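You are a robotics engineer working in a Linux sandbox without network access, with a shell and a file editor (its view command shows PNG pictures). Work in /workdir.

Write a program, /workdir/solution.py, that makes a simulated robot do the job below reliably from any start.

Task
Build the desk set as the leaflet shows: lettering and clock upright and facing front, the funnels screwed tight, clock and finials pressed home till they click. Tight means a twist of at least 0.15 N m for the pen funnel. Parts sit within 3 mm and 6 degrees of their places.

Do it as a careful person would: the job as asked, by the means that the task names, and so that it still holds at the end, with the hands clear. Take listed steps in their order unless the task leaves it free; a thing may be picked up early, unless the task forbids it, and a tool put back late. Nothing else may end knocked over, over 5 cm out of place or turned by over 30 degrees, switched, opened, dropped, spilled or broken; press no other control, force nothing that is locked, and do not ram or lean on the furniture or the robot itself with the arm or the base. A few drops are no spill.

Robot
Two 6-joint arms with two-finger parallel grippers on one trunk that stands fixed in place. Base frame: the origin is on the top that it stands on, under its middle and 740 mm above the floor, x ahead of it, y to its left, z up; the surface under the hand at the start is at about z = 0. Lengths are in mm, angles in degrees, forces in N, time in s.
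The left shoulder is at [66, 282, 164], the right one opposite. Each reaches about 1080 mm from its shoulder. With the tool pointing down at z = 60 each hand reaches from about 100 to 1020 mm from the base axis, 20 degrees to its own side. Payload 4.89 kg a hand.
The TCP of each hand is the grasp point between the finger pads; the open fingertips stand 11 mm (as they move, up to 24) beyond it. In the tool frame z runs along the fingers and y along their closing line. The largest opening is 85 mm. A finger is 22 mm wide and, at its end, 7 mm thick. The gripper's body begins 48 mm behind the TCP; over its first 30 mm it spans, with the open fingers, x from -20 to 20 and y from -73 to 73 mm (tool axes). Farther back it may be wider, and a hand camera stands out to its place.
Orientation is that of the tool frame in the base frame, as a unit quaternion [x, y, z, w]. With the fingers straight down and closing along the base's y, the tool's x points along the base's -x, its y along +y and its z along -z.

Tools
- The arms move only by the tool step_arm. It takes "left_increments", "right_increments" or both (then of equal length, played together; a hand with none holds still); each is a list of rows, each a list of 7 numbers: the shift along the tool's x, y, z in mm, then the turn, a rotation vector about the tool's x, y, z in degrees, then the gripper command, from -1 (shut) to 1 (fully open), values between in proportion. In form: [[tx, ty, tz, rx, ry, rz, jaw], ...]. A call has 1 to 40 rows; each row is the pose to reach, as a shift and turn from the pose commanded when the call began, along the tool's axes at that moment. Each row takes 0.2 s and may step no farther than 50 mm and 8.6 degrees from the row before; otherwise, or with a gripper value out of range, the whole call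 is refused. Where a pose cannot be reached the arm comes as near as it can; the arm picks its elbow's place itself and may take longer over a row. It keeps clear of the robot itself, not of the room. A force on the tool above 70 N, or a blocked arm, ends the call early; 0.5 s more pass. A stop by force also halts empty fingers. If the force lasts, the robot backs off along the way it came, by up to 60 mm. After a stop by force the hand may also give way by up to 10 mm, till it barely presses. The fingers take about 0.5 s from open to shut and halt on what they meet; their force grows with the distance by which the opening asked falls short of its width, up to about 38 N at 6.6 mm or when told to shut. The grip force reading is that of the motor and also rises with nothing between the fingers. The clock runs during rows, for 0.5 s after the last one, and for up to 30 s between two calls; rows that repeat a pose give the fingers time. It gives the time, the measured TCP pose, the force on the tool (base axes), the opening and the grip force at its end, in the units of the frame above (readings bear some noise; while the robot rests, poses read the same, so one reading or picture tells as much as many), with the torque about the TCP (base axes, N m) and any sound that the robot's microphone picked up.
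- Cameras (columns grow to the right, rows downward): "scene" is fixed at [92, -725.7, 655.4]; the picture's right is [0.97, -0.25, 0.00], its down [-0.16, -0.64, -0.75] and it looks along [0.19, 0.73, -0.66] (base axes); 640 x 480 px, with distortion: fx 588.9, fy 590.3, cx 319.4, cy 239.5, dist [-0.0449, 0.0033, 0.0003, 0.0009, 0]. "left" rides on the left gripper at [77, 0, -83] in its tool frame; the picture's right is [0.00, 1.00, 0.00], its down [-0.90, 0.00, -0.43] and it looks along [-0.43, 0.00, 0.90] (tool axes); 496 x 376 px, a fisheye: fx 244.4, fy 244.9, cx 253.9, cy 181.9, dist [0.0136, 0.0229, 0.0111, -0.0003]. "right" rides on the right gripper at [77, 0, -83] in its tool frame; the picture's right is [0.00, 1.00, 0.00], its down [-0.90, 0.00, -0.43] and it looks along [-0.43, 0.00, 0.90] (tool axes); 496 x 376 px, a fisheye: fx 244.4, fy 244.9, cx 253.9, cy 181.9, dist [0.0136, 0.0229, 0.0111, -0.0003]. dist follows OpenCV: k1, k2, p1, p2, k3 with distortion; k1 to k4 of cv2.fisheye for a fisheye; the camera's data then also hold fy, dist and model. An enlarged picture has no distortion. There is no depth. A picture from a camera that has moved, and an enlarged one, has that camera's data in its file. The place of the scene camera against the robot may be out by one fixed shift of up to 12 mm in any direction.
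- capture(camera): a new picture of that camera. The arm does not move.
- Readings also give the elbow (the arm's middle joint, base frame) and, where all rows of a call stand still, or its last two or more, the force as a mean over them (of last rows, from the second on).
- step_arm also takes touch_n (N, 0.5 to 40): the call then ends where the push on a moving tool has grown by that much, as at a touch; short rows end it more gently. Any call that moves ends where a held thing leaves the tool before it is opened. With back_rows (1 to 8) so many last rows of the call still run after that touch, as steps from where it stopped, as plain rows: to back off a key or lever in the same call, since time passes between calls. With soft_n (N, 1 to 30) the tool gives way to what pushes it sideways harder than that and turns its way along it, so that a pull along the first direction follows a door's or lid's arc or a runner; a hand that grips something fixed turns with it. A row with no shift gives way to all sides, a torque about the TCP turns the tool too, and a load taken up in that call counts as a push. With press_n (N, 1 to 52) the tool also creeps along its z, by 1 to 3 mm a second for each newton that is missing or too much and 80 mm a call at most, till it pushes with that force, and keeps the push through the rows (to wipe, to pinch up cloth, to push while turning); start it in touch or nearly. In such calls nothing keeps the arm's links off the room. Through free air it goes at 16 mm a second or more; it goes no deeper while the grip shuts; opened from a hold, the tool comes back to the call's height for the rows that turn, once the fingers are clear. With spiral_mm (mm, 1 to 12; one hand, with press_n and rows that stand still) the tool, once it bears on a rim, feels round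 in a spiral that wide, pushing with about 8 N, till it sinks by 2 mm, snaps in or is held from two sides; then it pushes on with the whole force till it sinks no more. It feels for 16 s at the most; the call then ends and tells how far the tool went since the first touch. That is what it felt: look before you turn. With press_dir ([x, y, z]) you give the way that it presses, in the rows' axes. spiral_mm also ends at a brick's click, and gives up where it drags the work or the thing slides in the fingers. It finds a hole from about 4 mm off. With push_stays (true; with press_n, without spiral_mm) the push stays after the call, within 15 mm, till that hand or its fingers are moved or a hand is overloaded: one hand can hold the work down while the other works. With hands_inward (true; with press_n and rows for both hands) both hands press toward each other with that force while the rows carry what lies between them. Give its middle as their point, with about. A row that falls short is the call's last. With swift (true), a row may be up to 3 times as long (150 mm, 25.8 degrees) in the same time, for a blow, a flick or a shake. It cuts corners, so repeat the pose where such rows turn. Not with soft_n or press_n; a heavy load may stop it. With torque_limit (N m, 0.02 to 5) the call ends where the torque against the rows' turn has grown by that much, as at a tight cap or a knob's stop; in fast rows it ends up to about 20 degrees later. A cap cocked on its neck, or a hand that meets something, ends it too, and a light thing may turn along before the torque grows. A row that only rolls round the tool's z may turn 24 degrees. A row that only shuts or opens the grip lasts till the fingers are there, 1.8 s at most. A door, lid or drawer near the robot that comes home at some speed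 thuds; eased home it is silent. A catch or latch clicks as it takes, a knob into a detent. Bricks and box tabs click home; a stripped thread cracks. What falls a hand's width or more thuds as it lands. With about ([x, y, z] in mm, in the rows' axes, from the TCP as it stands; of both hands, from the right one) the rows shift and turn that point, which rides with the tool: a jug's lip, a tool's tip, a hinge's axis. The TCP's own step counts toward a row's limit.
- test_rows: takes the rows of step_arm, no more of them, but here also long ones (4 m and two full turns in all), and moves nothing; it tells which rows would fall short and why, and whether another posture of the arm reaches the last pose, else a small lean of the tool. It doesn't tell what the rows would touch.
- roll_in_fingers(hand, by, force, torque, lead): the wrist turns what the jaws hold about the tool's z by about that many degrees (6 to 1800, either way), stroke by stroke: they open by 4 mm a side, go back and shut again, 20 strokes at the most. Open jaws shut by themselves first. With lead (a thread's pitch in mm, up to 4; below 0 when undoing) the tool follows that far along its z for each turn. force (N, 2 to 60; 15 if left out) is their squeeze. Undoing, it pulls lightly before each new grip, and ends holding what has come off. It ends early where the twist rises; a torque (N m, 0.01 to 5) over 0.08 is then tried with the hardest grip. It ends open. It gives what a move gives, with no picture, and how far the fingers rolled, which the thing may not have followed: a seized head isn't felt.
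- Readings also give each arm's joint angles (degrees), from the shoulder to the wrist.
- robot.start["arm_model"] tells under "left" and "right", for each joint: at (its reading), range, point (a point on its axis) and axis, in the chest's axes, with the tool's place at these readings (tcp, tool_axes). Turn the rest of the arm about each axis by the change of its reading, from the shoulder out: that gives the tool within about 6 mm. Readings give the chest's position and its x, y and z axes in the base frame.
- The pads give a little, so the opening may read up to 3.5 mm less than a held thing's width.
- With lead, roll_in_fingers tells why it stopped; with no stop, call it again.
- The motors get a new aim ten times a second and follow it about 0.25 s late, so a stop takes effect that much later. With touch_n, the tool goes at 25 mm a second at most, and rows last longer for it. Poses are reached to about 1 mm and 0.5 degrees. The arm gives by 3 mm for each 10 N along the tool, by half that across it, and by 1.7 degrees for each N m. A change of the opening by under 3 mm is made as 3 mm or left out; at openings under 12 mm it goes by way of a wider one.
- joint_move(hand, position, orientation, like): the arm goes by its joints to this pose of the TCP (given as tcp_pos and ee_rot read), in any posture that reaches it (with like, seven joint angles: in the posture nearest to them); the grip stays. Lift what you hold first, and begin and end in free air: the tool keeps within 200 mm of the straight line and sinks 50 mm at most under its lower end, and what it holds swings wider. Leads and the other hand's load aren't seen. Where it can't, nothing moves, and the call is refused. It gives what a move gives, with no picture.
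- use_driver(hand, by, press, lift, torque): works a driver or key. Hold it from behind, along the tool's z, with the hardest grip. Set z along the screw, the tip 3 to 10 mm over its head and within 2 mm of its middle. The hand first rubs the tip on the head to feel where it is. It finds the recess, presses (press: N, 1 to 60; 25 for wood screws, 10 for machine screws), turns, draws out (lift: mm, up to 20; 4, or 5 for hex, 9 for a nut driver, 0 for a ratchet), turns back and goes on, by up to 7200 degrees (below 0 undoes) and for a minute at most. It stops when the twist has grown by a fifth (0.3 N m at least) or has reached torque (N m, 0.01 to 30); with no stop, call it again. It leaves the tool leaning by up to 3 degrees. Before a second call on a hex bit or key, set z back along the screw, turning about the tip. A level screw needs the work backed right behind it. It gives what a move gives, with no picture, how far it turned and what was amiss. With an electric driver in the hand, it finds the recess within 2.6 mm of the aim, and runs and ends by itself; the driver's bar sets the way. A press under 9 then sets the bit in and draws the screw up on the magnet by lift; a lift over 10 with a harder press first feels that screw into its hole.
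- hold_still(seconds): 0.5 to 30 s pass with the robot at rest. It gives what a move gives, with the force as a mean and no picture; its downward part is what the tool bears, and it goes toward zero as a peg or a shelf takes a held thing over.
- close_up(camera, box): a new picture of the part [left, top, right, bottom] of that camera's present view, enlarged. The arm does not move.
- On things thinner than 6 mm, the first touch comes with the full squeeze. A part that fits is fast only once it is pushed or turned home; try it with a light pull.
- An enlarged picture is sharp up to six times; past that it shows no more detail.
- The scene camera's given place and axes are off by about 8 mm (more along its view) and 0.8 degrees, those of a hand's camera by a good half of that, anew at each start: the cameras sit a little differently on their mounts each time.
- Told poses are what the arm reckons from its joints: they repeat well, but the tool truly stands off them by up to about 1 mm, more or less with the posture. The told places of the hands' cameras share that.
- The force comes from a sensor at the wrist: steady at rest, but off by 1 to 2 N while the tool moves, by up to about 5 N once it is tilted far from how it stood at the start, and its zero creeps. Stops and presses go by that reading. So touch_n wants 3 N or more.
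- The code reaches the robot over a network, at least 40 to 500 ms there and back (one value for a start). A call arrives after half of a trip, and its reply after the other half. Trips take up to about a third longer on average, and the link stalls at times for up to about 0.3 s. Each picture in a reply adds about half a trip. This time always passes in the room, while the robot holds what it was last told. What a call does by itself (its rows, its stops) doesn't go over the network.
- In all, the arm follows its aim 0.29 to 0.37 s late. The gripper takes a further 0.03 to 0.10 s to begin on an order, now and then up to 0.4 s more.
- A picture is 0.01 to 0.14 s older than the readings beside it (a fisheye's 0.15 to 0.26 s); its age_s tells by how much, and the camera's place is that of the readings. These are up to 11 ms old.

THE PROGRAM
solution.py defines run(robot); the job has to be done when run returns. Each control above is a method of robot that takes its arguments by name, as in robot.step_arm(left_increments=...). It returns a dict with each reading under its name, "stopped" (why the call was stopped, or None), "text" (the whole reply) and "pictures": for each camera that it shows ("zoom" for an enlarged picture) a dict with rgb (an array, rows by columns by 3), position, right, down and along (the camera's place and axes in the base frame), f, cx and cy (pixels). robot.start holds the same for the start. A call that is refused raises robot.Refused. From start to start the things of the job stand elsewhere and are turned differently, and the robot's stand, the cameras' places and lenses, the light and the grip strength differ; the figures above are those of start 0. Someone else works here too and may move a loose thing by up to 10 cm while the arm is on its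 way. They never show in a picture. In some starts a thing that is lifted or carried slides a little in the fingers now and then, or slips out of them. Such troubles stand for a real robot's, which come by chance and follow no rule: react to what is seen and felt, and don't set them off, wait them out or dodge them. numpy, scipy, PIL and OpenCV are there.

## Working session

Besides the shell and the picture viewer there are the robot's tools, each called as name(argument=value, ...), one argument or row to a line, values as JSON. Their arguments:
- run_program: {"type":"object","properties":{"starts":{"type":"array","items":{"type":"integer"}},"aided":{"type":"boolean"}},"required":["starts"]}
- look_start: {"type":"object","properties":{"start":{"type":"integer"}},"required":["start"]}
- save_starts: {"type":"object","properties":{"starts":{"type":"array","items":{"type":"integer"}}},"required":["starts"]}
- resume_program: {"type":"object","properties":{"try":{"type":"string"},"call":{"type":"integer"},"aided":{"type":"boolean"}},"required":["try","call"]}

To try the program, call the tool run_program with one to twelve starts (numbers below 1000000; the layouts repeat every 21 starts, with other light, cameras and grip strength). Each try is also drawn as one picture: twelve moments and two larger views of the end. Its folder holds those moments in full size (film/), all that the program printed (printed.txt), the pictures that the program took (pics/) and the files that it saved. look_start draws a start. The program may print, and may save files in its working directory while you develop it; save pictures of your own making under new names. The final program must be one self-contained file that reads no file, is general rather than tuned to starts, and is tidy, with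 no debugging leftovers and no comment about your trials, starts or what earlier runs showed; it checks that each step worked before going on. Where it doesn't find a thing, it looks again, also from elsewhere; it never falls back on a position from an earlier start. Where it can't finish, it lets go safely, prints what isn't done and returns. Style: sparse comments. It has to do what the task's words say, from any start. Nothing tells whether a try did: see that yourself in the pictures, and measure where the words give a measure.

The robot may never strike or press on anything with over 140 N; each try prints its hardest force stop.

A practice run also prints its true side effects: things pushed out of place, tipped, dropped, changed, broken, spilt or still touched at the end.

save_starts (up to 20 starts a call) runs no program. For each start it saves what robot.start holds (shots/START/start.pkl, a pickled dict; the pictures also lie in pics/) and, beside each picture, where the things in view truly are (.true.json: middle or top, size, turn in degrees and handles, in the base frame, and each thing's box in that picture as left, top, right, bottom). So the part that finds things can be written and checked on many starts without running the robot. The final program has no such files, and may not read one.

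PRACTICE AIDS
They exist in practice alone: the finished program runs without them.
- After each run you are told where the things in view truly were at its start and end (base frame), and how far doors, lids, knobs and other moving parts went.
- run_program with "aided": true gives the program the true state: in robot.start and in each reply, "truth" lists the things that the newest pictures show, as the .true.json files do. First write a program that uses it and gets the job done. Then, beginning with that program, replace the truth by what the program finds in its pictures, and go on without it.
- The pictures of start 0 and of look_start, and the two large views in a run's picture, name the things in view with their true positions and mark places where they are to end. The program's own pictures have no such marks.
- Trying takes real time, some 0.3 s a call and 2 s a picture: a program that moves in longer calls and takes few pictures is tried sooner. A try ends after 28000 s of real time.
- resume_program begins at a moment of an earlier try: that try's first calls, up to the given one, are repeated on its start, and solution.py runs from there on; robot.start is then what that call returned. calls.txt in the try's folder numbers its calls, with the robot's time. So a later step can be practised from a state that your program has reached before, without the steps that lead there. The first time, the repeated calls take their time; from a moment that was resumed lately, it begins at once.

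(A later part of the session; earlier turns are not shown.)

```bash
cd /workdir; cat dev/p7_work.py
```

```text
# ---------------------------------------------------------------- looking round

SURVEY = [((440, 260, 340), 0), ((330, 40, 340), 0), ((190, 150, 340), 10)]
WIDER_SURVEY = [((480, 440, 380), 0), ((470, 60, 380), -10), ((300, 300, 360), 15), ((210, 40, 380), 25)]
TILES = [(20, 15, 220, 215), (153, 15, 353, 215), (285, 15, 485, 215)]
FINE = (3, 2, 1.2, 0.8, 0.6)


def extent(thing, margin, T=None):
    return apply(thing.T if T is None else T, cuboid(thing.kind.low - margin, thing.kind.high + margin))


def tour(cell, stops):
    views = []
    for hand, side in zip(cell.hands, (1, -1)):
        taken = []
        for (x, y, z), tilt in stops:
            try:
                cell.travel(hand, shift(x, side * y, z) @ turn(Y, tilt) @ DOWN, None if hand.held else OPEN)
            except Trouble:
                continue
            taken += [snap(hand, box=box) for box in TILES]
        if hand.white is None and taken:
            hand.white = table_colour(taken)
        views += taken
        for v in taken: keep(v, 'survey')  # dbg
    return views


def vantage(cell, hand, point, tool, aside, rise=60):
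    """Takes the hand, turned as near to this tool pose as it can be, to see the point from so far aside of straight on."""
    options = np.array(list(itertools.product((0, 35, 80, 130), (0, 25, -25, 55, -55, 90, -90, 135, -135, 180), (0, 20, -20))))
    poses = np.array([frame(point) @ turn(Z, yaw) @ frame(R=tool[:3, :3]) @ turn(Y, lean) @ shift(aside - 77, 0, -rise - more)
                      for more, yaw, lean in options])
    width, load = (hand.held.width, hand.held.beads()) if hand.held else (OPEN, None)
    slack = cell.space(hand).slack(poses, width, load)
    eyes = carried(poses, np.r_[hand.lens[:3, 3], 0][None])
    sight = block_gap(cell.body(66), eyes + np.linspace(0, 0.9, 8)[:, None] * (np.r_[point, 0] - eyes))
    order = np.argsort(np.abs(options) @ (1, 1, 6) + 6 * np.maximum(0, 14 - slack) + 15 * np.maximum(0, 22 - sight))
    for pose in poses[order][slack[order] > 6][:3]:
        try:
            return cell.travel(hand, pose, None if hand.held else OPEN)
        except Trouble:
            continue
    raise Trouble(f'the {hand.name} hand finds no place to look from')


def calibrate_lenses(cell):
    middle, area = apply(cell.base.T, (0, 0, TOP)), plate(0, 2, TOP, 64, 50)
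    for hand in cell.hands:
        facing = np.degrees(np.arctan2(*(middle - hand.arm.foot * hand.arm.mirror)[1::-1]))
        views, space = [], cell.space(hand)
        shots = [(-130, 0, 0), (-45, 0, 60), (45, 0, -60), (130, 0, 0), (0, 20, 0), (0, -15, 0),
                 (-85, 0, 0), (85, 0, 0), (0, 0, 0), (-40, -20, 0), (40, -20, 0), (180, 0, 0), (180, 20, 0)]
        for k, (yaw, tilt, side) in enumerate(shots):
            R = turn(Z, facing + yaw) @ turn(Y, tilt) @ DOWN
            ray = apply(R, (-0.15, side / 250, 1))
            pose = moved(R, middle + ray * 260 / ray[2] - apply(R, LENS[:3, 3]))
            if len(views) < 6 and space.slack(pose, OPEN) > 0:
                try:
                    cell.travel(hand, pose, OPEN)
                except Trouble:
                    continue
                views.append(snap(hand, apply(cell.base.T, area)))
        cell.base.T = calibrate(hand, cell.base, views)
        hand.calibrated = True
        log('lens', hand.name, len(views), untwist(inv(LENS) @ hand.lens), cell.base.T[:3, 3], yaw_of(cell.base.T))  # dbg


def move_base(cell, T):
    for thing in cell.things:
        if thing.seat is cell.base:
            thing.T = T @ inv(cell.base.T) @ thing.T
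    cell.base.T = T


def survey(cell, steps):
    """Finds the base, the stands and every part that is neither fitted nor held."""
    views = []
    for stops in SURVEY, WIDER_SURVEY:
        views += tour(cell, stops)
        T = find_base(views, cell.base)
        if T is None:
            continue
        cell.base = cell.base or Thing(BASE, T)
        move_base(cell, T)
        if not all(hand.calibrated for hand in cell.hands):
            cell.things = [cell.base]
            calibrate_lenses(cell)
        if stops is SURVEY:
            inspect(cell, steps)
        held = [hand.held.thing for hand in cell.hands if hand.held]
        seated = [t for t in cell.things if t.seat is cell.base and t.sunk > 0 and t not in cell.mirages]
        things = [cell.base, *held, *seated]
        wanted = without([place.kind for place in steps], things)
        for thing in find_stands(views, cell.things):
            if thing.kind.fixture or thing.kind in wanted and doubts(thing, cell.mirages) < 2:
                things.append(thing)
                wanted = without(wanted, [thing])
        leaflet = find_leaflet(views, cell.base) or next((t for t in cell.things if t.kind is LEAFLET), None)
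        things += [leaflet] if leaflet else []
        parts = find_parts(wanted, views, things, cell.mirages)
        cell.things, cell.fixed = things + parts, [] if leaflet else UNSEEN[1:]
        orient_board(cell.things)
        log('found', [(t.kind.name, *t.middle.round().astype(int).tolist()) for t in cell.things if not t.fitted], 'missing', [k.name for k in without(wanted, parts)])  # dbg
        if leaflet and not without(wanted, parts):
            return
    if not cell.base:
        raise Lost('the base is nowhere to be seen')


def without(kinds, things):
    """The kinds, less one for each of the things."""
    return list((Counter(kinds) - Counter(thing.kind for thing in things)).elements())


def leeway(thing, settled):
    if thing.sunk > thing.T[2, 3]:
        lean = 3 if thing.kind is PEN else 0.7
        return 2, 2, 0.4, lean, lean, 2
    return (2, 2, 0.4, 0.2, 0.2, 4) if settled else (3, 3, 2, 6, 6, 10)


def identify(thing, views, things):
    """Turns a part of symmetrical outline so that its marks match the views; returns whether that is certain."""
    kind = thing.kind
    if kind is CLOCK:
        def red(T):
            return max(sampled(v.mask(RED), v, T, [[(0, 13, 17), (-1, 15.5, 17), (1, 15.5, 17)]]).mean() for v in views)

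        thing.T = max((thing.T @ turn(Z, a) for a in range(0, 360, 3)), key=red)
        return red(thing.T) > 120
    if len(kind.twins) < 2:
        return True
    poses = [fit(Thing(kind, thing.T, thing.sunk), [v], (1, 1, 0.1, 0.1, 0.1, 1), things, FINE)[0] for v in views]
    scores = [sum(mark_seen(kind, T @ twin, v) for T, v in zip(poses, views)) for twin in kind.twins]
    scores[0] += 1.2 * thing.oriented
    log('  marks', np.round(scores, 2))  # dbg
    thing.T = thing.T @ kind.twins[int(np.argmax(scores))]
    second, best = sorted(scores)[-2:]
    return best - second > 1.0


def examine(cell, hand, thing, tool):
    """Looks closely at a loose part and corrects its pose; returns the views."""
    kind, others = thing.kind, [t for t in cell.things if t is not thing]
    top = np.r_[thing.middle[:2], extent(thing, 0)[:, 2].max()]
    yaw = yaw_of(thing.T) + 90 if kind is SIGN else np.degrees(np.arctan2(-tool[0, 1], tool[1, 1]))
    views = []

    def look(turned, aside):
        vantage(cell, hand, top, turn(Z, yaw + turned) @ DOWN, aside)
        views.append(snap(hand, extent(thing, 12)))
        keep(views[-1], f'{kind.name}', [thing])  # dbg

    def worth(guess):
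        guess.T, share = fit(guess, views, np.array(leeway(guess, False)) * (2, 2, 1, 1, 1, 1), others, (7, 5) + FINE)
        level = thing.sunk < 0 or abs(guess.T[2, 3] - thing.T[2, 3]) < 2.5
        return level * share * (1 if kind is SIGN else min(1, 0.3 + agreement(guess, views))), guess

    look(0, 0)
    look(0, 77)
    guesses = [worth(Thing(kind, thing.T, thing.sunk))]
    if thing.sunk < 0 and (guesses[0][0] < 0.7 or kind is not CASE and abs(thing.T[2, 2]) < 0.95):
        found = sorted(candidates(kind, views, others), key=lambda c: -c[0])[:3]
        guesses += [worth(guess) for _, guess in found if np.linalg.norm(guess.middle - thing.middle) < 25]
    score, guess = max(guesses, key=lambda g: g[0])
    log('  examined', kind.name, hand.name, [round(g[0], 2) for g in guesses], guess.middle - thing.middle)  # dbg
    if score < 0.4:
        cell.mirages.append(thing)
        raise Lost(f'the {kind.name} is not where it was')
    thing.T, thing.oriented = guess.T, thing.oriented and guess is guesses[0][1]
    for turned in (180, 90, 270, None):
        thing.oriented = identify(thing, views, others)
        if thing.oriented or turned is None or kind in (PILLAR, CASE, CLOCK) and thing.T[2, 2] < 0.5:
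            break
        look(turned, 100)
    thing.settled = thing.sunk < 0 and settle(thing, others)
    thing.T, share = fit(thing, views, leeway(thing, thing.settled), others, FINE)
    log('  at', thing.middle, 'axis', thing.T[:3, 2], 'yaw %.1f' % yaw_of(thing.T), 'share %.2f' % share, thing.settled)  # dbg
    return views


# ---------------------------------------------------------------- taking and putting

CLICK, PITCH, TIGHT = 'snap', 1.0, 0.25
HOME, ASKEW, GONE, UNCLEAR = range(4)


def feel(hand, goal, touch=6.0, pace=2.0, fast=0.0):
    """Goes straight to the goal, the first mm of it faster, and stops at a touch; returns how much of the way is left."""
    way = goal[:3, 3] - hand.T[:3, 3]
    fast = np.clip(fast, 0, np.linalg.norm(way) - pace)
    middle = moved(goal, unit(way) * fast - way)
    why = hand.play((line(hand.T, middle, 5.0, 2) if fast > 0 else []) + line(middle, goal, pace, 2), touch_n=touch)
    left = (goal[:3, 3] - hand.T[:3, 3]) @ unit(way)
    log('  feel', why, 'left %.2f' % left, 'off', untwist(inv(goal) @ hand.T), 'F', hand.read('force'), hand.sounds)  # dbg
    return left


def let_go(hand, width, back=RETREAT):
    if hand.held:
        thing = hand.held.thing
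        thing.T, thing.holder, hand.held = hand.T @ hand.held.pose, None, None
    hand.jaws(min(width, OPEN))
    hand.move(hand.T @ shift(z=-back), step=15)


def between_fingers(kind, grip):
    """How far the part reaches into the gripper, from the fingertips."""
    points = apply(inv(grip.tool), np.vstack([kind.points, kind.beads[:, :3]]))
    return tip(grip.width) - min(points[np.abs(points[:, 0]) < 13, 2], default=0)


def take(cell, move, thing, views):
    hand, grip, kind = move.hand, move.grip, thing.kind
    inside = between_fingers(kind, grip)
    back = max(inside + 15, 40)
    cell.tried.append((hand, grip))
    cell.travel(hand, thing.T @ grip.tool @ shift(z=-back), grip.width + move.spare, [thing.T @ grip.tool])
    views = views + [snap(hand, extent(thing, 6))]
    keep(views[-1], f'{kind.name} pre', [thing])  # dbg
    if fit(thing, views[-1:], leeway(thing, thing.settled), cell.things, FINE)[1] < (0.2 if kind is SIGN else 0.35):
        raise Lost(f'the {kind.name} has moved')
    before = thing.T  # dbg
    thing.T, share = fit(thing, views, leeway(thing, thing.settled), cell.things, FINE)
    log('  pre-grasp', untwist(inv(before) @ thing.T), 'share %.2f' % share)  # dbg
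    goal, lift = thing.T @ grip.tool, way_out(thing)
    cramped = cell.space(hand, [thing]).slack(shifted(goal[None], np.outer((0.5, 1), lift)), grip.width).min() < 2
    outs = [lift] if thing.seat else [lift, 3 * Z - np.linalg.norm(lift) * goal[:3, 2]][int(cramped):]
    out = next((out for out in outs if hand.reaches(goal, moved(goal, out))), None)
    if out is None:
        raise Trouble(f'the {hand.name} arm can\'t take the {kind.name} that way')
    hand.move(goal @ shift(z=-inside - 4), step=15)
    if feel(hand, goal, fast=inside - 2) > 1.5:
        hand.move(goal @ shift(z=-back), step=15)
        raise Trouble(f'a finger met something at the {kind.name}')
    width = hand.jaws(0)
    log('  width', width, hand.read('grasp_force'), 'F', hand.read('force'))  # dbg
    pose = squared(inv(hand.T) @ thing.T, grip)
    closed = max(grip.width - 4.5, EMPTY) < width < grip.width + 2.5
    if not closed or hand.move(moved(hand.T, out), step=5, touch_n=9) or hand.width < EMPTY:
        log('  not taken', hand.reply['stopped'], hand.width)  # dbg
        let_go(hand, grip.width + move.spare, back)
        raise Trouble(f'the {kind.name} did not come with the fingers')
    hand.held, thing.holder = Load(thing, pose, grip.width, grip.point), hand
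    thing.sunk, thing.seat = -50.0, None


def squared(pose, grip):
    """The part's pose in the hand once the pads have centred it and turned it parallel to them."""
    error = untwist(pose @ grip.tool)
    return twist(error * [1, 0, 1, 0, 1, 0]) @ inv(grip.tool)


def check_load(hand, view):
    """Corrects the pose of the held part. Only if that fits clearly better is it taken to have slid down or swung."""
    load, kind = hand.held, hand.held.thing.kind
    thing, across, before = load.thing, view.tool[:3, 1], view.tool @ load.pose
    pads = frame(apply(before, load.point))
    downs = [unit(v - across * (v @ across)) for v in (-Z, view.tool[:3, :3] @ load.down)]

    def found(handicap, spread, down=view.tool[:3, 2], slide=0, swing=0, reaches=FINE):
        thing.T = moved(pads @ turn(across, swing) @ inv(pads) @ before, slide * down)
        axes = np.c_[np.cross(across, down), across, down]
        thing.T, share = fit(thing, [view], spread, (), reaches, axes)
        if kind is CLOCK and identify(thing, [view], ()):
            thing.T, share = fit(thing, [view], (0.2, 0.2, 0.2, 0.2, 0.2, 8), (), FINE, thing.T[:3, :3])
        way = axes.T @ (apply(thing.T, load.point) - pads[:3, 3]) / spread[:3]
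        return share - handicap - 0.005 * (way[0] ** 2 + (way[2] ** 2 if way[2] < 0 or not slide else 0)), thing.T

    fits = [found(0, (0.4, 0.2, 0.3, 0.1, 0.1, 0.1))]
    for down in downs[:1 + (angle_between(*downs) > 15)]:
        starts = (2, 0), (1, 6), (1, -6), (6, 0), (11, 0), (17, 0), (24, 0)
        fits += [found(0.1, (0.4 + slide / 8, 0.2, 3, 0.5, 3, 0.5), down, slide, swing) for slide, swing in starts]
    if max(share for share, _ in fits) < 0.55:
        swings = 0, 20, -20, 45, -45, 90, -90, 125, -125
        fits += [found(0.15 + abs(a) / 1000, (3, 0.6, 9, 1.5, 9, 1.5), downs[0], 0, a, WIDE + FINE) for a in swings]
    share, T = max(fits, key=lambda f: f[0])
    log('  load', np.r_[view.tool[:3, :3].T @ (apply(T, load.point) - pads[:3, 3]), rotvec(inv(view.tool) @ T @ inv(load.pose))], 'shares', np.array([fits[0][0], max(f[0] for f in fits[1:]), len(fits)]), hand.width)  # dbg
    load.unsure = share < 0.25 or hand.width < load.width - 4.5
    thing.T = before if load.unsure else T
    load.pose = inv(view.tool) @ thing.T
    if load.unsure or np.linalg.norm(apply(T, kind.points) - apply(before, kind.points), axis=1).max() > 5:
        raise Trouble(f'the {kind.name} slid in the fingers')


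def corner_errors(hand, pose, rays):
    return np.cross(apply(pose, sign_end(pose)) - hand.lens[:3, 3], rays)[:, 1]


def centre_sign(hand, view):
    """Corrects the held sign's pose across its faces."""
    sign = Thing(SIGN, view.tool @ hand.held.pose)
    T, share = fit(sign, [view], (0.004, 0.3, 0.004, 0.001, 0.001, 0.001), (), FINE, view.tool[:3, :3])
< truncated lines 298-529 >
...n range(3))
        hand.jaws(0)
        raise Trouble('the funnel did not come tight on its seat')


def gauge_sign(cell, hand, place):
    """How much farther than thought the sign hangs out of the fingers, found by setting it down on a pillar's pin."""
    load, level = hand.held, place.goal(cell.base)[:3, :3]
    under_pads = apply(inv(load.pose), (0, 0, 0)) * X
    goals = [frame(apply(host.thing.T, PILLAR.high * Z), level) @ frame(-under_pads) @ inv(load.pose) for host in place.hosts]
    goal = max(goals, key=lambda goal: cell.space(hand, as_it_is=True).slack(goal, 2))
    if hand.move(moved(goal, 22 * Z), step=15):
        raise Trouble('the hand does not get over the pillar')
    hang = feel(hand, moved(goal, -16 * Z), 3.5, 0.8) - 15.5
    hand.move(moved(hand.T, 12 * Z))
    log('  gauge', hang)  # dbg
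    if hang < -14.5:
        raise Trouble('the sign does not meet the pin')
    return hang


def slot_sign(cell, hand, place, views):
    """The slots have no lead-in, so the corner under the camera goes in first, then the other, each lined up by eye."""
    load, sign = hand.held, hand.held.thing
    near = int(np.sign(load.pose[0, 0]))
    area = np.vstack([extent(host.thing, 2) for host in place.hosts])

    def mouths(end):
        middle = place.goal(cell.base) @ shift(z=place.depth)
        return middle @ shift(apply(inv(middle) @ place.hosts[end > 0].thing.T, (5, 0, 52))[0] - end * 41)

    def aim(end, lean, reach, height, aside=0.0):
        near_corner = shift(near * reach, aside * (end == near), height) @ turn(Z, end * aside / 1.48 * (end != near))
        return mouths(end) @ near_corner @ turn(Y, near * lean) @ shift(-near * 42.5) @ inv(load.pose)

    def corner(end):
        return apply(inv(mouths(end)) @ hand.T @ load.pose, (end * 42.5, 0, 0))

    def line_up(end, pose, aside):
        for _ in range(3):
            goal = aim(end, *pose, aside)
            hand.play([moved(goal, 3 * Z), moved(goal, 1.5 * Z), goal])
            view = snap(hand, np.vstack([area, extent(sign, 3, hand.T @ load.pose)]))
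            if end == near:
                centre_sign(hand, view)
                log('  upper', corner_errors(hand, load.pose, corner_rays(view, load.pose)))  # dbg
                if abs(corner_errors(hand, load.pose, corner_rays(view, load.pose))[0]) > 1:
                    raise Trouble('the sign slid in the fingers')
            refit_seat(cell, place, views + [view])
            keep(view, 'sign corner', cell.things)  # dbg
            log('  corner', end, aside, corner(end))  # dbg
            if abs(corner(end)[1] - aside) < 0.25 and corner(end)[2] < 4:
                break

    def dips(end):
        depth, hinge = corner(end)[2] + 3.5, hand.T @ load.pose @ shift(near * 42.5)
        goal = moved(hand.T, -depth * Z) if end == near else hinge @ turn(Y, -near * depth / 1.48) @ inv(hinge) @ hand.T
        why = hand.play(line(hand.T, goal, 0.5, 0.3), touch_n=3)
        log('  dip', why and why[:18], corner(end), hand.read('force'), hand.read('wrist_torque'))  # dbg
        return not why or corner(end)[2] < -1.8

    check_sign(hand, views[-1], gauge_sign(cell, hand, place))
    hand.move(aim(near, 9.5, 41, 14), step=15)
    for end, pose in (near, (9.5, 41, 2)), (-near, (5, 42.9, -5.4)):
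        for aside in 0, 0.55, -0.55, 0, 1.1, -1.1, 1.6, -1.6:
            line_up(end, pose, aside)
            if dips(end):
                break
        else:
            raise Trouble('the sign does not find its slots')
        if end == near:
            hand.move(aim(end, 9.5, 41.3, -5.4))
    goal = aim(-near, 0, 42.8, -place.depth)
    hand.move(moved(goal, (place.depth - 11) * Z), step=2, touch_n=4)
    all(hand.play(line(hand.T, goal, 2.0), soft_n=1, touch_n=5) and short_of(hand, goal, -Z) > 3 for _ in range(3))
    log('  down', untwist(inv(goal) @ hand.T), hand.read('force'))  # dbg
    if short_of(hand, goal, -Z) > 12:
        raise Trouble('the sign does not go down')


def judge(cell, place, view):
    """What the view tells of the part in its place; where it shows the part, the part's pose is set."""
    thing, goal = place.thing, place.goal(cell.base)
    if thing.kind is SIGN and abs(unit(view.camera[:3, 3] - thing.middle) @ goal[:3, 1]) < 0.25:
        return UNCLEAR
    before, thing.T = thing.T, goal
    keep(view, f'{thing.kind.name} done', cell.things)  # dbg
    T, share = fit(thing, [view], (0.5, 0.5, 1.5, 1.5, 1.5, 2), cell.things, FINE)
    pivot = frame(thing.pivot)
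    for lean in (0, 8, -8) if thing.kind in (CASE, CASED_CLOCK) else (0,):
        thing.T = goal @ pivot @ turn(X, lean) @ inv(pivot)
        far, far_share = fit(thing, [view], (1, 1, 5, 4, 4, 2), cell.things, WIDE[2:] + FINE)
        if far_share > max(share + 0.15, 0.55) and angle_between(far[:3, 2], goal[:3, 2]) < 18:
            T, share = far, far_share
    thing.T, off = goal, untwist(inv(goal @ pivot) @ T @ pivot)
    colour = cover(view, thing, goal, backdrop(view, thing, cell.things))
    log('  verify', thing.kind.name, off, 'share %.2f' % share, 'cover', colour and round(colour, 2))  # dbg
    if share < 0.4:
        thing.T = before
        return GONE if colour is not None and colour < 0.2 else UNCLEAR
    thing.T = T
    degrees = {PEN: 8, CASED_CLOCK: 2.6}.get(thing.kind, 5)
    return HOME if np.linalg.norm(off[:3]) < 2.8 and np.linalg.norm(off[3:]) < degrees else ASKEW


def verify(cell, hand, place, view=None, free=True):
    """Looks at the part in its place, from more sides if need be; two looks must speak against it.

    A part that is gone is forgotten. One that sits askew counts as loose again if it is free to be lifted.
    """
    thing, looks = place.thing, [judge(cell, place, view)] if view else []
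    for turned in 90, 20, 160:
        if HOME in looks:
            break
        try:
            vantage(cell, hand, thing.middle, cell.base.T @ turn(Z, turned) @ DOWN, 110, 70)
        except Trouble:
            continue
        view = snap(hand, extent(thing, 30))
        refit_base(cell, [view])
        looks.append(judge(cell, place, view))
    against = [look for look in looks if look in (ASKEW, GONE)]
    verdict = HOME if HOME in looks else min(against) if len(against) > 1 else UNCLEAR
    thing.fitted = verdict != GONE and not (verdict == ASKEW and free)
    if not thing.fitted:
        place.thing = None
    elif verdict == ASKEW:
        print(f'The {thing.kind.name} looks askew, but can no longer be moved.')
    if verdict == GONE:
        cell.things.remove(thing)
    elif thing.fitted and verdict != HOME:
        thing.T = place.goal(cell.base)
    return verdict


def onlooker(cell):
    return min(cell.hands, key=lambda hand: (bool(hand.held), hand.arm.mirror[1] * cell.base.T[1, 3]))


def inspect(cell, steps):
    """Looks over the parts that were fitted; returns whether they all still are."""
    hand, fitted = onlooker(cell), [place for place in steps if place.thing]
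    if fitted:
        vantage(cell, hand, apply(cell.base.T, (0, 0, 50)), cell.base.T @ turn(Z, 90) @ DOWN, 90, 190)
        view = snap(hand, np.vstack([extent(place.thing, 15) for place in fitted]))
        refit_base(cell, [view])
    for place in fitted:
        if all(host.thing for host in place.hosts):
            verify(cell, hand, place, view, free=place.kind in (CASE, CASED_CLOCK, PEN))
        else:
            cell.things.remove(place.thing)
            place.thing = None
    return all(place.thing for place in fitted)


def find_seated(cell, place):
    """A part that is nowhere else to be seen may have slid into its place. If it has yet to be made fast, it stays loose."""
    thing = place.thing = Thing(place.kind, place.goal(cell.base), place.sunk, cell.base)
    cell.things.append(thing)
    if verify(cell, onlooker(cell), place, free=place.kind is not CLOCK) in (GONE, UNCLEAR):
        place.thing, cell.things = None, [t for t in cell.things if t is not thing]
        raise Lost(f'no {place.kind.name} is to be seen')
    if place.kind in (FINIAL, FUNNEL):
        place.thing, thing.fitted = None, False


def unite(cell, steps):
    """Once the clock has clicked in, it and its case are one part."""
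    case, clock = steps[0], steps.pop(1)
    cell.things.remove(clock.thing)
    case.kind = case.thing.kind = CASED_CLOCK
    verify(cell, onlooker(cell), case)


def fit_part(cell, move, thing, place):
    hand, kind = move.hand, thing.kind
    goal, way, views = bring(cell, move, thing, place)
    hand.sounds = ''
    try:
        if kind is SIGN:
            slot_sign(cell, hand, place, views)
        elif kind is CLOCK:
            press_clock(cell, hand, place, goal, way)
        else:
            {FINIAL: press_finial, FUNNEL: screw_funnel}.get(kind, slide_in)(hand, place, goal, way)
    except Trouble:
        if CLICK not in hand.sounds or kind not in (CLOCK, FINIAL):
            if hand.move(moved(hand.T, -way * (place.standoff - short_of(hand, goal, way))), step=5, touch_n=9):
                let_go(hand, move.grip.width + kind.release)
                raise Lost(f'the {kind.name} is stuck')
            raise
    let_go(hand, move.grip.width + kind.release, max(RETREAT, between_fingers(kind, move.grip) * (kind is PEN) + 8))
    thing.sunk, thing.seat = place.sunk, cell.base
    if kind is FINIAL and CLICK not in hand.sounds:
        thing.T[2, 3] = place.goal(cell.base)[2, 3]
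        press_ball(hand, apply(thing.T, FINIAL.high * Z))
    thing.fitted, place.thing = True, thing
    verdict = verify(cell, hand, place, snap(hand, extent(thing, 10)), free=kind not in (CLOCK, FINIAL, FUNNEL))
    if not thing.fitted:
        raise (Lost if verdict == GONE else Trouble)(f'the {kind.name} is not in its place')
    for hand in cell.hands:
        hand.refused.clear()


# ---------------------------------------------------------------- the job

CARRIES, TROUBLES = 80, 25
TROUBLES = 8  # dbg


def choose(cell, place):
    """Picks the handiest loose part for the place and looks at it; returns it, the move and the views."""
    (_, move), thing = min(((plan(cell, t, place), t) for t in cell.loose(place.kind)), key=lambda p: p[0][0])
    views = []
    for _ in range(2):
        hand = move.hand if move else cell.hands[int(thing.middle[1] < 0)]
        if views and views[0].hand is hand:
            break
        views = examine(cell, hand, thing, thing.T @ move.grip.tool if move else DOWN)
        cost, move = plan(cell, thing, place, prefer=hand)
    while not move and cell.daring < 18:
        cell.daring += 6
        cost, move = plan(cell, thing, place)
    if not move:
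        cell.daring = 0
        raise Lost(f'there is no way to take the {thing.kind.name}')
    log(place.kind.name, move.hand.name, 'cost %.0f' % cost, 'tilt %.0f' % angle_between(-move.grip.tool[:3, 2], Z), 'to', 'place' if move.rest is None else move.rest[:3, 3])  # dbg
    return thing, move, views


def put_aside(cell, hand):
    """Lowers whatever the hand holds to a bare spot on the table and lets go."""
    thing = hand.held.thing
    for spot in free_spots(cell, thing):
        R = frame(R=hand.T[:3, :3])
        low = moved(R, spot - Z * min(apply(R @ hand.held.pose, thing.kind.points)[:, 2].min(), -30))
        try:
            cell.travel(hand, moved(low, 50 * Z))
        except Trouble:
            continue
        hand.move(moved(low, -30 * Z), step=4, touch_n=4)
        let_go(hand, hand.width + 16, 50)
        break


def carry(cell, place):
    """One carry of a part, to its place or to where it can be taken better."""
    hand = next((hand for hand in cell.hands if hand.held), None)
    if hand:
        thing = hand.held.thing
        thing.T = hand.T @ hand.held.pose
        move = None if hand.held.unsure or thing.kind is not place.kind else plan(cell, thing, place)[1]
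        if not move:
            put_aside(cell, hand)
            raise Lost(f'the {thing.kind.name} had to be put down')
    else:
        thing, move, views = choose(cell, place)
        take(cell, move, thing, views)
    mark(cell, STEPS, 'held ' + thing.kind.name)  # dbg
    if STOP == thing.kind.name: raise SystemExit  # dbg
    if move.rest is None:
        move.hand.held.attempts += 1
        fit_part(cell, move, thing, place)
        cell.tried.clear()
    else:
        lay_down(cell, move, thing)
        del cell.tried[len(cell.tried) - (hand is None):]
    cell.daring = 0


def dropped(cell):
    """Forgets loads that are gone; returns whether there was one."""
    gone = False
    for hand in cell.hands:
        load, hand.held = hand.held, None
        if load and hand.jaws(0) < EMPTY:
            load.thing.holder, gone = None, True
        else:
            hand.held = load
    return gone


def build(cell, steps):
    """Works through the steps, looking round afresh whenever something is amiss; returns whether all is done."""
    unsure, troubles = True, 0
    if RESUME: unsure = False  # dbg
    for _ in range(CARRIES):
        try:
            if unsure:
                survey(cell, steps)
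                if make_room(cell):
                    continue
            unsure = False
            if steps[1].kind is CLOCK and steps[1].thing:
                unite(cell, steps)
                unsure = not steps[0].thing
                continue
            place = next((place for place in steps if not place.thing), None)
            if SKIP: place = next((place for place in steps if not place.thing and place.kind.name not in SKIP), None) or exit()  # dbg
            if not place:
                if inspect(cell, steps):
                    return True
                raise Lost('a part is no longer in its place')
            mark(cell, steps, place.kind.name)  # dbg
            (carry if cell.loose(place.kind) else find_seated)(cell, place)
        except (Trouble, cell.robot.Refused) as trouble:
            print(f'Trying again: {trouble}.')
            troubles += 1
            unsure = dropped(cell) or unsure or isinstance(trouble, Lost)
            if troubles > TROUBLES:
                break
    return False


def run(robot):
    robot = Counted(robot)  # dbg
    cell, steps = Cell(robot), places()
    globals()["STEPS"] = steps  # dbg
    if RESUME: more = restore(cell, steps)  # dbg
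    if RESUME and 'experiment' in globals(): return experiment(cell, steps, more)  # dbg
    for hand in cell.hands:
        if RESUME: break  # dbg
        hand.move(moved(hand.T, Z * max(0, 340 - hand.T[2, 3])))
    done = build(cell, steps)
    for hand in cell.hands:
        try:
            if hand.held:
                put_aside(cell, hand)
            if hand.T[2, 3] < 260:
                any(cell.drive(hand, hand.arm.pose(q)) for q in PARKS)
        except Trouble as trouble:
            print(f'The {hand.name} hand could not withdraw: {trouble}.')
    left = [place.kind.name for place in steps if not place.thing] or ['the last check']
    print('The desk set is built.' if done else f'Not done: {", ".join(left)}.')
```

```bash
cd /workdir; sed -n 296,532p dev/p7_work.py
```

```text
    sign = Thing(SIGN, view.tool @ hand.held.pose)
    T, share = fit(sign, [view], (0.004, 0.3, 0.004, 0.001, 0.001, 0.001), (), FINE, view.tool[:3, :3])
    hand.held.pose = inv(view.tool) @ T
    return share


def check_sign(hand, view, hang=0.0):
    """Corrects the held sign's pose by the corners under the camera. How much farther it hangs can't be seen edge-on."""
    load = hand.held
    before = moved(load.pose, hang * Z)
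    foot = frame(apply(before, apply(inv(before), (0, 0, 0)) * X))

    def posed(swing, slide):
        return foot @ turn(Y, swing) @ inv(foot) @ before @ shift(slide)

    for _ in range(2):
        centre_sign(hand, view)
        rays = corner_rays(view, load.pose)
        spread = (9, 9) if np.abs(corner_errors(hand, before, rays)).max() > 0.9 else (0.25, 0.5)
        x = least_squares(lambda x: np.r_[corner_errors(hand, posed(*x), rays) / (0.3, 0.2), x / spread], (0.0, 0.0)).x
        load.pose = moved(posed(*x), Y * (load.pose - before)[1, 3])
    load.unsure = centre_sign(hand, view) < 0.4 or abs(x[0]) > 16
    log('  sign load', corner_errors(hand, before, rays), 'swing, slide', x, 'share %.2f' % centre_sign(hand, view))  # dbg
    if load.unsure:
        load.pose = before
        raise Trouble('the sign has swung in the fingers')


def lay_down(cell, move, thing):
    hand, pose = move.hand, move.rest @ move.lean
    goal = pose @ inv(hand.held.pose)
    cell.travel(hand, moved(goal, STANDOFF * Z), None, [goal])
    view = snap(hand, np.vstack([extent(thing, 8, hand.T @ hand.held.pose), extent(thing, 0, pose)]))
    check_load(hand, view)
    keep(view, f'{thing.kind.name} lay', [thing])  # dbg
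    goal = pose @ inv(hand.held.pose)
    hand.move(moved(goal, 8 * Z), step=10)
    feel(hand, moved(goal, -0.6 * Z), 4.0)
    let_go(hand, move.grip.width + RELEASE)
    thing.laid.append(move.rest)
    thing.T = thing.T @ inv(move.lean)
    thing.T = moved(thing.T, Z * (move.rest[2, 3] - thing.T[2, 3]))


def make_room(cell):
    """Where the arms would be in each other's way at the clock, drags the base a little; returns whether it did."""
    busy = any(hand.held for hand in cell.hands) or any(t.seat is cell.base and t.sunk > 0 for t in cell.things)
    hand, tools = (None, None) if busy or roomy(cell, cell.base.T, 33) else next(drags(cell), (None, None))
    if hand is None:
        return False
    cell.travel(hand, moved(tools[0], 40 * Z), SOCKET_WIDTH, tools[[0, -1]])
    known = cell.base.T
    refit_base(cell, [snap(hand, extent(cell.base, 0))])
    tools = cell.base.T @ inv(known) @ tools
    hand.move(moved(tools[0], 10 * Z), step=10)
    if feel(hand, tools[0]) < 2:
        why = hand.play([*tools[1:], tools[-2]], touch_n=30)
        log('  dragged', why, hand.read('force'), hand.read('wrist_torque'))  # dbg
    cell.base.T = hand.T @ inv(tools[0]) @ cell.base.T
    hand.move(moved(hand.T, 40 * Z), step=8)
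    return True


def refit_base(cell, views):
    """Corrects the base's pose by the last of the views; the earlier ones move with it."""
    scope = 1 if len(views) == 1 else 0.4
    T, share = fit(cell.base, views[-1:], (2 * scope, 2 * scope, 0.4, 0.05, 0.05, 0.7 * scope), cell.things, (5,) + FINE)
    log('  base', untwist(inv(cell.base.T) @ T), 'share %.2f' % share)  # dbg
    T = upright(T[:3, 3], yaw_of(T))
    for view in views[:-1]:
        view.tool = T @ inv(cell.base.T) @ view.tool
    move_base(cell, T)
    return share


def refit_seat(cell, place, views):
    """Corrects the pose of the base and of the parts that the next one goes into."""
    shares = [refit_base(cell, views)]
    for host in place.hosts:
        host.thing.T = cell.base.T @ host.pose
        host.thing.T, share = fit(host.thing, views, (0.3, 0.3, 0.2, 1, 1, 1), cell.things, FINE)
        log('  host', untwist(inv(cell.base.T @ host.pose) @ host.thing.T), 'share %.2f' % share)  # dbg
        shares.append(share)
    if max(shares[len(views) > 1:] or shares) < 0.35:
        raise Lost(f'the seat of the {place.kind.name} is not where it was')


def bring(cell, move, thing, place):
    """Carries the part to just before its place and measures both; returns the tool pose that seats it, and the way in."""
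    hand, way = move.hand, cell.base.T[:3, :3] @ place.way

    def seated():
        return place.goal(cell.base) @ move.spin @ inv(hand.held.pose)

    mouth = place.goal(cell.base)[:3, 3] - place.depth * way
    area = mouth + cuboid(*np.outer((-1, 1), (thing.kind.radius * 0.6 + 14,) * 2 + (12,)))
    area = np.vstack([area] + [extent(host.thing, 3) for host in place.hosts])
    bottom = apply(hand.held.pose, thing.kind.points)[:, 2].max()
    vantage(cell, hand, mouth, seated(), 5, bottom + 35)
    views = [snap(hand, area)]
    if thing.kind is CLOCK:
        check_load(hand, snap(hand, extent(thing, 8, hand.T @ hand.held.pose)))
    keep(views[-1], f'{thing.kind.name} seat', cell.things)  # dbg
    refit_seat(cell, place, views)
    cell.travel(hand, moved(seated(), -way * place.standoff), None, [seated()])
    views.append(snap(hand, np.vstack([area, extent(thing, 5, hand.T @ hand.held.pose)])))
    (check_sign if thing.kind is SIGN else check_load)(hand, views[-1])
    refit_seat(cell, place, views)
    keep(views[-1], f'{thing.kind.name} near', cell.things)  # dbg
    if not hand.reaches(moved(seated(), 2 * way)):
        raise Trouble(f'the {hand.name} arm can\'t fit the {thing.kind.name} that way')
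    return seated(), way, views


def short_of(hand, goal, way):
    return (goal[:3, 3] - hand.T[:3, 3]) @ way


def approach(hand, place, goal, way):
    """Brings the part to 2 mm before its mouth; returns the push that the sensor reads there in free air."""
    free = -hand.read('force') @ way
    for gap, options in (6, {'touch_n': 6}), (2, {}):
        why = hand.move(moved(goal, -way * (place.depth + gap)), step=8, **options)
        tare = -hand.read('force') @ way
        log('  above', untwist(inv(moved(goal, -way * (place.depth + gap))) @ hand.T), 'push %.1f' % (tare - free))  # dbg
        hand.held.unsure = tare > free + 5
        if why or hand.held.unsure:
            raise Trouble(f'the {place.kind.name} was stopped before its seat')
    return tare


def push(hand, way, newtons, rows=8, **options):
    return hand.play([hand.T] * rows, press_n=float(np.clip(newtons, 1, 50)), press_dir=(way @ hand.T[:3, :3]).tolist(), **options)


def slide_in(hand, place, goal, way, catch=0.0):
    """Lets the part slide under a light push that gives way sideways, till it is so near its seat or stuck."""
    tare, before, searched = approach(hand, place, goal, way), np.inf, False
    while (left := short_of(hand, goal, way)) > catch + 1.5:
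        if left < before - 1:
            why = push(hand, way, tare + 9, int(7 + left / 3), soft_n=1)
        elif left > max(place.depth - 2.5, catch + 2) and not searched:
            why, searched = push(hand, way, tare + 9, spiral_mm=3), True
        else:
            break
        before = left
        log('  slid', why, searched, 'short %.2f' % short_of(hand, goal, way), untwist(inv(goal) @ hand.T), 'F', hand.read('force'), hand.sounds)  # dbg
    if left > catch + max(3, 0.4 * place.depth):
        raise Trouble(f'the {place.kind.name} does not go in')
    return tare


def together(cell, shifts):
    """Shifts both hands at once, slowly; returns whether both got there."""
    n, rows = int(max(map(np.linalg.norm, shifts.values())) / 0.6) + 1, {}
    for hand, v in shifts.items():
        rows.update(hand.rows([moved(hand.T, v * min(k / n, 1)) for k in range(1, n + 3)], hand.asked))
    reply = cell.robot.step_arm(**rows)
    return not any([hand.note(reply) for hand in shifts])


def press_clock(cell, hand, place, goal, way):
    """The other hand backs the case while this one presses the clock till it clicks."""
    helper, known = cell.other(hand), len(hand.refused)

    def backs(pose):
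        try:
            return cell.drive(helper, moved(pose, 3 * way + 30 * Z), 0) and not helper.move(moved(pose, 3 * way), step=6, touch_n=5) \
                and helper.reaches(moved(pose, -3 * way)) and hand.reaches(moved(goal, 5 * way))
        except Trouble:
            return False

    prop = next((pose for _, pose in props(cell, hand, place.hosts[0].thing, [goal])[0][:12] if backs(pose)), None)
    del hand.refused[known:]
    try:
        if prop is None:
            raise Trouble('the other hand does not get behind the clock case')
        tare = approach(hand, place, goal, way)
        for _ in range(3):
            hand.play(line(hand.T, moved(hand.T, (short_of(hand, goal, way) - 0.5) * way), 1.0), soft_n=1, touch_n=8)
            log('  entered', 'short %.2f' % short_of(hand, goal, way), -hand.read('force') @ way - tare, (hand.T - goal)[:3, 3], hand.read('force'), way, helper.read('force'))  # dbg
            if short_of(hand, goal, way) < 3 or -hand.read('force') @ way > tare + 6:
                break
        if short_of(hand, goal, way) > 4:
            raise Trouble('the clock does not go in')
        helper.move(moved(prop, -3 * way), step=0.8, touch_n=4)
        strokes = 0
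        while CLICK not in hand.sounds and strokes < 12 and -hand.read('force') @ way < tare + 36:
            strokes += 1
            if not together(cell, {hand: 1.5 * way, helper: -1.2 * way}) or short_of(hand, goal, way) > 5:
                break
            log('  squeeze', 'short %.2f' % short_of(hand, goal, way), -hand.read('force') @ way - tare, helper.read('force') @ way, hand.sounds)  # dbg
        while (pushes := np.array([-hand.read('force') @ way - tare, helper.read('force') @ way])).min() > 4.5 and strokes:
            strokes -= 1
            together(cell, {hand: -0.3 * pushes.min() * way, helper: 0.3 * pushes.min() * way})
            log('  eased', 'short %.2f' % short_of(hand, goal, way), -hand.read('force') @ way - tare, helper.read('force') @ way)  # dbg
    finally:
        helper.play([moved(helper.T, 4 * way), moved(helper.T, 5 * way + 15 * Z), moved(helper.T, 5 * way + 45 * Z)])
    if CLICK not in hand.sounds:
        raise Trouble('the clock did not click')


def press_finial(hand, place, goal, way):
    why = push(hand, way, slide_in(hand, place, goal, way, 1.5) + 22)
    log('  press', why, untwist(inv(goal) @ hand.T), hand.read('force'), hand.sounds)  # dbg


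def press_ball(hand, top):
    """A finial that slid in the fingers instead of clicking is pressed on its ball with the shut fingertips."""
    width, goal = hand.asked, frame(top, hand.T[:3, :3]) @ shift(z=-tip(0))
    hand.move(moved(goal, 12 * Z), step=10)
    hand.jaws(0)
    tare = hand.read('force')[2]
    if feel(hand, moved(goal, -2 * Z), 4.0, 1.0, 6) > 1:
        why = push(hand, -Z, tare + 32)
        log('  ball', why, untwist(inv(goal) @ hand.T), hand.read('force'), hand.sounds)  # dbg
    hand.move(moved(goal, 12 * Z), step=5)
    hand.jaws(width)
    if CLICK not in hand.sounds:
        raise Trouble('the finial did not click')


def screw_funnel(hand, place, goal, way):
    slide_in(hand, place, goal, way, 5)
    grasp = hand.width

    def roll(by, **options):
        why = hand.note(hand.robot.roll_in_fingers(hand=hand.name, by=by, force=30, lead=np.sign(by) * PITCH, **options))
        log('  roll', why, untwist(inv(goal) @ hand.T), hand.width)  # dbg
        return why or ''

    why = next(filter(None, (roll(1800, torque=TIGHT) for _ in range(4))), '')
    if 'twist' not in why or short_of(hand, goal, way) > 3:
        any(roll(-1800) or hand.width < grasp + 2 for _ in range(3))
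        hand.jaws(0)
        raise Trouble('the funnel did not come tight on its seat')
```

```bash
cd /workdir; ls runs/049_start40 | head -20; awk '$1+0>=780 || /^[A-Z]/' runs/049_start40/log.txt | cut -c1-260 | head -120
```

```text
calls.txt
film
film.png
log.txt
pics
printed.txt
solution.py
x.pkl
 780 ckpt 347 held finial
 790   load [ 0.29  0.56 -0.17 -0.02  0.    0.03] shares [ 0.82  0.82 15.  ] 15.2
 796   feel stopped in row 5 (right hand): the force on the tool changed by as much as was asked; the commanded pose now lies on the row's line, as far along as the tool got left 1.27 off [-0.42 -0.25 -1.28 -0.34 -0.31 -0.06] F [ 0.6 -0.4  1.4] 
 799 ckpt 354 finial
 820   examined finial left [0.99] [0.64 0.95 0.29]
 820   at [ 260.85 -418.9    12.55] axis [-0. -0.  1.] yaw 21.2 share 0.99 True
 820 finial left cost 8 tilt 0 to place
 832   pre-grasp [-0.12 -0.07 -0.43  0.03 -0.05 -1.  ] share 1.00
 837   feel None left 0.60 off [-0.11  0.34 -0.59 -0.17  0.15 -0.09] F [-0.2 -0.7  0.4] snap
 838   width 15.6 43.8 F [-0.2 -0.7 -0.3]
 841 ckpt 369 held finial
 844   base [-0.17  0.22  0.3   0.   -0.   -0.01] share 0.86
 844   host [-0.   -0.    0.05 -0.79  0.23  0.2 ] share 0.58
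 849   load [ 0.12  0.53 -0.03  0.07  0.    0.  ] shares [1.  0.9 8. ] 15.6
 849   base [ 0.02 -0.01 -0.26  0.    0.02  0.01] share 0.75
 849   host [ 0.06  0.13 -0.13 -0.62  0.2   0.28] share 0.75
 852   above [ 0.13 -0.02  0.14 -0.08  0.18 -0.03] push -0.1
 854   above [ 0.08  0.2   0.24 -0.04 -0.29 -0.03] push 0.2
 857   slid None False short 1.06 [ 0.08  0.2  -1.06  0.18 -0.21 -0.03] F [-0.1 -0.4  9.2] 
 859     reply heard snap
 859   press None [-0.34  0.24  0.44  0.29 -0.17  0.12] [-1.1  1.  20.6] snap
 863   verify finial [-0.19 -0.09  0.82 -0.27  0.2   0.39] share 1.00 cover 0.82
 863 ckpt 382 rosette
 873   examined rosette left [1.0] [-0.17  1.34  1.19]
 873   at [ 410.42 -366.24    4.5 ] axis [-0. -0.  1.] yaw 0.3 share 1.00 True
 873 rosette left cost 9 tilt 0 to place
 884   pre-grasp [ 0.05  0.05 -0.09 -0.   -0.01 -0.39] share 1.00
 889   feel None left 0.27 off [-0.05 -0.   -0.27  0.03 -0.26  0.3 ] F [ 0.6 -0.4 -0.5] snap
 891   width 31.6 43.3 F [ 0.7 -0.3 -0.5]
 893 ckpt 395 held rosette
 900   base [ 0.07  0.04 -0.3  -0.   -0.02  0.17] share 0.94
 904   load [-0.41  0.47 -0.2  -0.01 -0.   -0.  ] shares [0.99 0.9  8.  ] 31.2
 904   base [-0.48 -0.1  -0.22 -0.   -0.01 -0.  ] share 0.32
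 904 Trying again: the seat of the rosette is not where it was.
 909     reply heard thud
 912     reply heard thud, thud
 935   base [-0.01  1.16 -0.12  0.    0.   -0.18] share 0.90
 935   verify cased clock [ 0.07 -0.02 -0.65 -0.25  0.1   0.06] share 0.60 cover 0.3
 935   verify pillar [-0.15  0.15 -0.04 -0.77 -0.67  0.1 ] share 0.50 cover None
 935   verify pillar [-0.27  0.17 -0.    0.44 -0.16 -0.16] share 0.33 cover None
 939   base [-0.22  0.15  0.35 -0.    0.01 -0.06] share 0.84
 939   verify pillar [ 0.06  0.08  0.08 -0.11 -0.28 -0.01] share 0.53 cover 0.36
 941   base [ 0.01 -0.14 -0.24  0.    0.    0.04] share 0.61
 941   verify sign [-0.15  0.27 -0.8   0.28 -0.5   0.12] share 0.67 cover 0.4
 941   verify finial [ 0.57 -0.5  -1.75  1.51 -0.53  0.15] share 1.00 cover 0.9
 941   verify finial [ 0.06  0.1  -0.12 -0.95 -1.17 -0.74] share 1.00 cover 0.95
 941 found [('base', 189, -119, 19), ('rosette', 100, -114, 74), ('rack', 240, 95, 18), ('pen', 315, 69, 81), ('pen', 283, 26, 81), ('board', 276, -289, 6), ("neighbour's work", 312, -572, 18), ('leaflet', 501, -271, 42), ('rosette', 412, -443, 5), ('funnel', 
 941 ckpt 421 rosette
 941 ckpt 421 held rosette
 965 Trying again: the left hand finds no place to look from.
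1006   base [-0.32  1.05 -0.04  0.   -0.   -0.09] share 0.94
1006   verify cased clock [ 0.05 -0.   -0.61 -0.22  0.11  0.05] share 0.59 cover 0.24
1006   verify pillar [-0.1  -0.08 -0.54  0.08  0.33 -0.31] share 0.58 cover None
1006   verify pillar [-0.26  0.16 -0.09  0.22 -0.08 -0.49] share 0.33 cover None
1010   base [-0.01  0.16  0.21 -0.    0.01 -0.03] share 0.80
1010   verify pillar [ 0.28  0.1   0.12  0.05 -0.6  -0.39] share 0.55 cover 0.35
1012   base [ 0.31 -0.23 -0.36  0.    0.   -0.01] share 0.62
1012   verify sign [-0.23  0.52 -0.4   0.23  0.52  0.25] share 0.73 cover 0.47
1012   verify finial [-0.39 -0.04  0.87  0.45 -0.86  0.22] share 1.00 cover 0.82
1012   verify finial [ 0.47  0.02 -0.55 -0.95 -0.74 -0.9 ] share 1.00 cover 0.94
1012 found [('base', 189, -119, 19), ('rack', 241, 96, 18), ('pen', 315, 69, 81), ('pen', 283, 25, 81), ('board', 276, -291, 6), ("neighbour's work", 320, -564, 18), ("neighbour's work", 324, 604, 18), ('leaflet', 499, -270, 42), ('rosette', 412, -444, 4), ('f
1084 found [('base', 189, -120, 20), ('rack', 241, 96, 18), ('pen', 315, 69, 81), ('pen', 283, 25, 81), ('board', 275, -293, 6), ("neighbour's work", 320, -572, 18), ("neighbour's work", 324, 604, 18), ('leaflet', 499, -270, 42), ('rosette', 411, -443, 4), ('f
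1084 ckpt 494 rosette
1124   examined rosette right [1.0] [ 0.48 -0.37  1.  ]
1124   at [ 411.63 -443.84    4.81] axis [-0.  0.  1.] yaw -6.3 share 0.99 True
1124 rosette right cost 13 tilt 0 to place
1133   pre-grasp [-0.48  0.35 -0.21 -0.03 -0.04 -0.46] share 1.00
1138   feel None left -0.21 off [ 0.16  0.14  0.21  0.18 -0.3   0.17] F [ 0.5 -0.1  1.1] 
1140   width 31.6 43.8 F [0.8 0.  1.9]
1142 ckpt 507 held rosette
1150   base [ 0.81  0.75 -0.53 -0.01 -0.02 -0.09] share 0.97
1153   load [-0.09  0.69 -0.14 -0.01 -0.   -0.  ] shares [1.  0.9 8. ] 31.6
1153   base [-0.4  -0.29  0.66  0.    0.01 -0.11] share 0.98
1155   above [-0.14  0.4  -0.3   0.13  0.01  0.02] push 0.4
1157   above [ 0.53 -0.21  0.2   0.13  0.01  0.02] push 0.5
1160   slid None False short -0.00 [ 0.71  0.03 -0.   -0.34  0.04  0.02] F [-0.9 -3.8  9.6] 
1164   verify rosette [ 0.4   0.36  0.48  0.25 -0.18  0.98] share 0.86 cover 0.71
1164 ckpt 519 rosette
1182   examined rosette right [0.0] [-0.33  0.53  1.33]
1182 Trying again: the rosette is not where it was.
1219   base [-0.39  1.26 -0.03  0.    0.   -0.41] share 0.96
1219   verify cased clock [ 0.06 -0.05 -0.61 -0.2   0.11  0.16] share 0.60 cover 0.21
1219   verify pillar [-0.21 -0.02 -0.02 -0.68 -0.45  0.01] share 0.33 cover None
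1223   base [ 0.32  0.36  0.16 -0.   -0.01  0.11] share 0.70
1223   verify pillar [ 0.15 -0.12 -0.13 -0.32 -0.43  0.3 ] share 0.63 cover 0.39
1223   verify pillar [-0.26  0.29  0.03  0.22  0.2  -0.05] share 0.25 cover None
1226   base [-0.28 -0.36  0.16 -0.    0.01 -0.14] share 0.79
1226   verify pillar [ 0.2   0.14 -0.28 -0.31 -0.49 -0.29] share 0.55 cover 0.35
1228   base [-0.01 -0.16 -0.22  0.    0.    0.04] share 0.64
1228   verify sign [-0.43  0.5  -0.19  0.04  0.47  0.62] share 0.70 cover 0.45
1228   verify finial [-0.05 -0.27 -0.37 -1.17  1.07 -0.04] share 1.00 cover 0.96
1228   verify finial [ 0.15 -0.17  0.12  0.22 -0.   -0.01] share 1.00 cover 0.9
1228   verify rosette [ 0.42  0.37  0.38  0.56  0.49 -0.24] share 0.94 cover 0.77
1228 found [('base', 189, -119, 20), ('rack', 241, 96, 18), ('pen', 315, 69, 81), ('pen', 283, 25, 81), ('board', 276, -291, 6), ("neighbour's work", 320, -564, 18), ("neighbour's work", 324, 600, 18), ('leaflet', 499, -270, 42), ('funnel', 344, -263, 41), ('f
1297 found [('base', 189, -120, 20), ('rack', 241, 96, 18), ('pen', 315, 69, 81), ('pen', 283, 25, 81), ('board', 275, -293, 6), ("neighbour's work", 324, 604, 18), ("neighbour's work", 320, -572, 18), ('leaflet', 499, -270, 42), ('funnel', 344, -263, 41), ('f
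1297 ckpt 595 rosette
1334   base [-0.25  0.83  0.14 -0.    0.01 -0.17] share 0.76
1334   verify rosette [ 0.17  0.01 -0.09  0.28  0.28  0.05] share 0.15 cover 0.0
1338   base [ 0.54  0.34 -0.43 -0.    0.02  0.04] share 0.78
1338   verify rosette [ 0.06  0.11  0.12 -0.25  0.34  0.11] share 0.17 cover 0.0
1348   base [-1.17 -0.75  0.24  0.    0.   -0.12] share 0.82
1348   verify rosette [ 0.    0.37  0.29 -0.06  0.06  0.09] share 0.17 cover 0.0
1348 Trying again: no rosette is to be seen.
1391   base [-0.32  1.25 -0.1   0.    0.   -0.4 ] share 0.95
1391   verify cased clock [ 0.06 -0.04 -0.56 -0.2   0.1   0.13] share 0.55 cover 0.21
1391   verify pillar [-0.03  0.06 -0.   -0.04 -0.35 -0.03] share 0.17 cover None
1394   base [ 0.01  0.47  0.16 -0.   -0.    0.17] share 0.75
1394   verify pillar [ 0.35 -0.14  0.07 -0.16 -0.66  0.74] share 0.61 cover 0.36
1394   verify pillar [-0.29  0.36 -0.01 -0.14 -0.12 -0.13] share 0.17 cover None
1397   base [ 0.09 -0.6   0.17 -0.    0.01 -0.15] share 0.73
1397   verify pillar [ 0.15  0.11 -0.1  -0.16 -0.39 -0.19] share 0.55 cover 0.36
1400   base [-0.07  0.25 -0.29 -0.   -0.   -0.09] share 0.78
1400   verify sign [-0.21  0.66 -1.07 -0.04 -0.58 -0.31] share 0.73 cover 0.44
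1400   verify finial [ 0.02 -0.31 -0.63 -0.84  0.71 -0.29] share 1.00 cover 0.96
1400   verify finial [ 0.    0.08 -0.21  0.12  0.13  0.02] share 1.00 cover 0.96
1400   verify rosette [ 0.27  0.12  0.06  0.55  0.67 -0.17] share 0.94 cover 0.84
1400 found [('base', 189, -118, 19), ('rack', 241, 96, 18), ('pen', 316, 69, 81), ('pen', 283, 25, 81), ('board', 276, -291, 6), ("neighbour's work", 320, -564, 18), ("neighbour's work", 324, 600, 18), ('leaflet', 499, -270, 42), ('funnel', 344, -263, 41), ('f
1464 found [('base', 189, -120, 20), ('rack', 241, 96, 18), ('pen', 316, 69, 81), ('pen', 283, 25, 81), ('board', 275, -293, 6), ("neighbour's work", 324, 604, 18), ("neighbour's work", 320, -572, 18), ('leaflet', 499, -270, 42), ('funnel', 344, -263, 41), ('f
1464 ckpt 675 rosette
1502   base [-0.33  0.81  0.18 -0.01  0.01 -0.19] share 0.90
```

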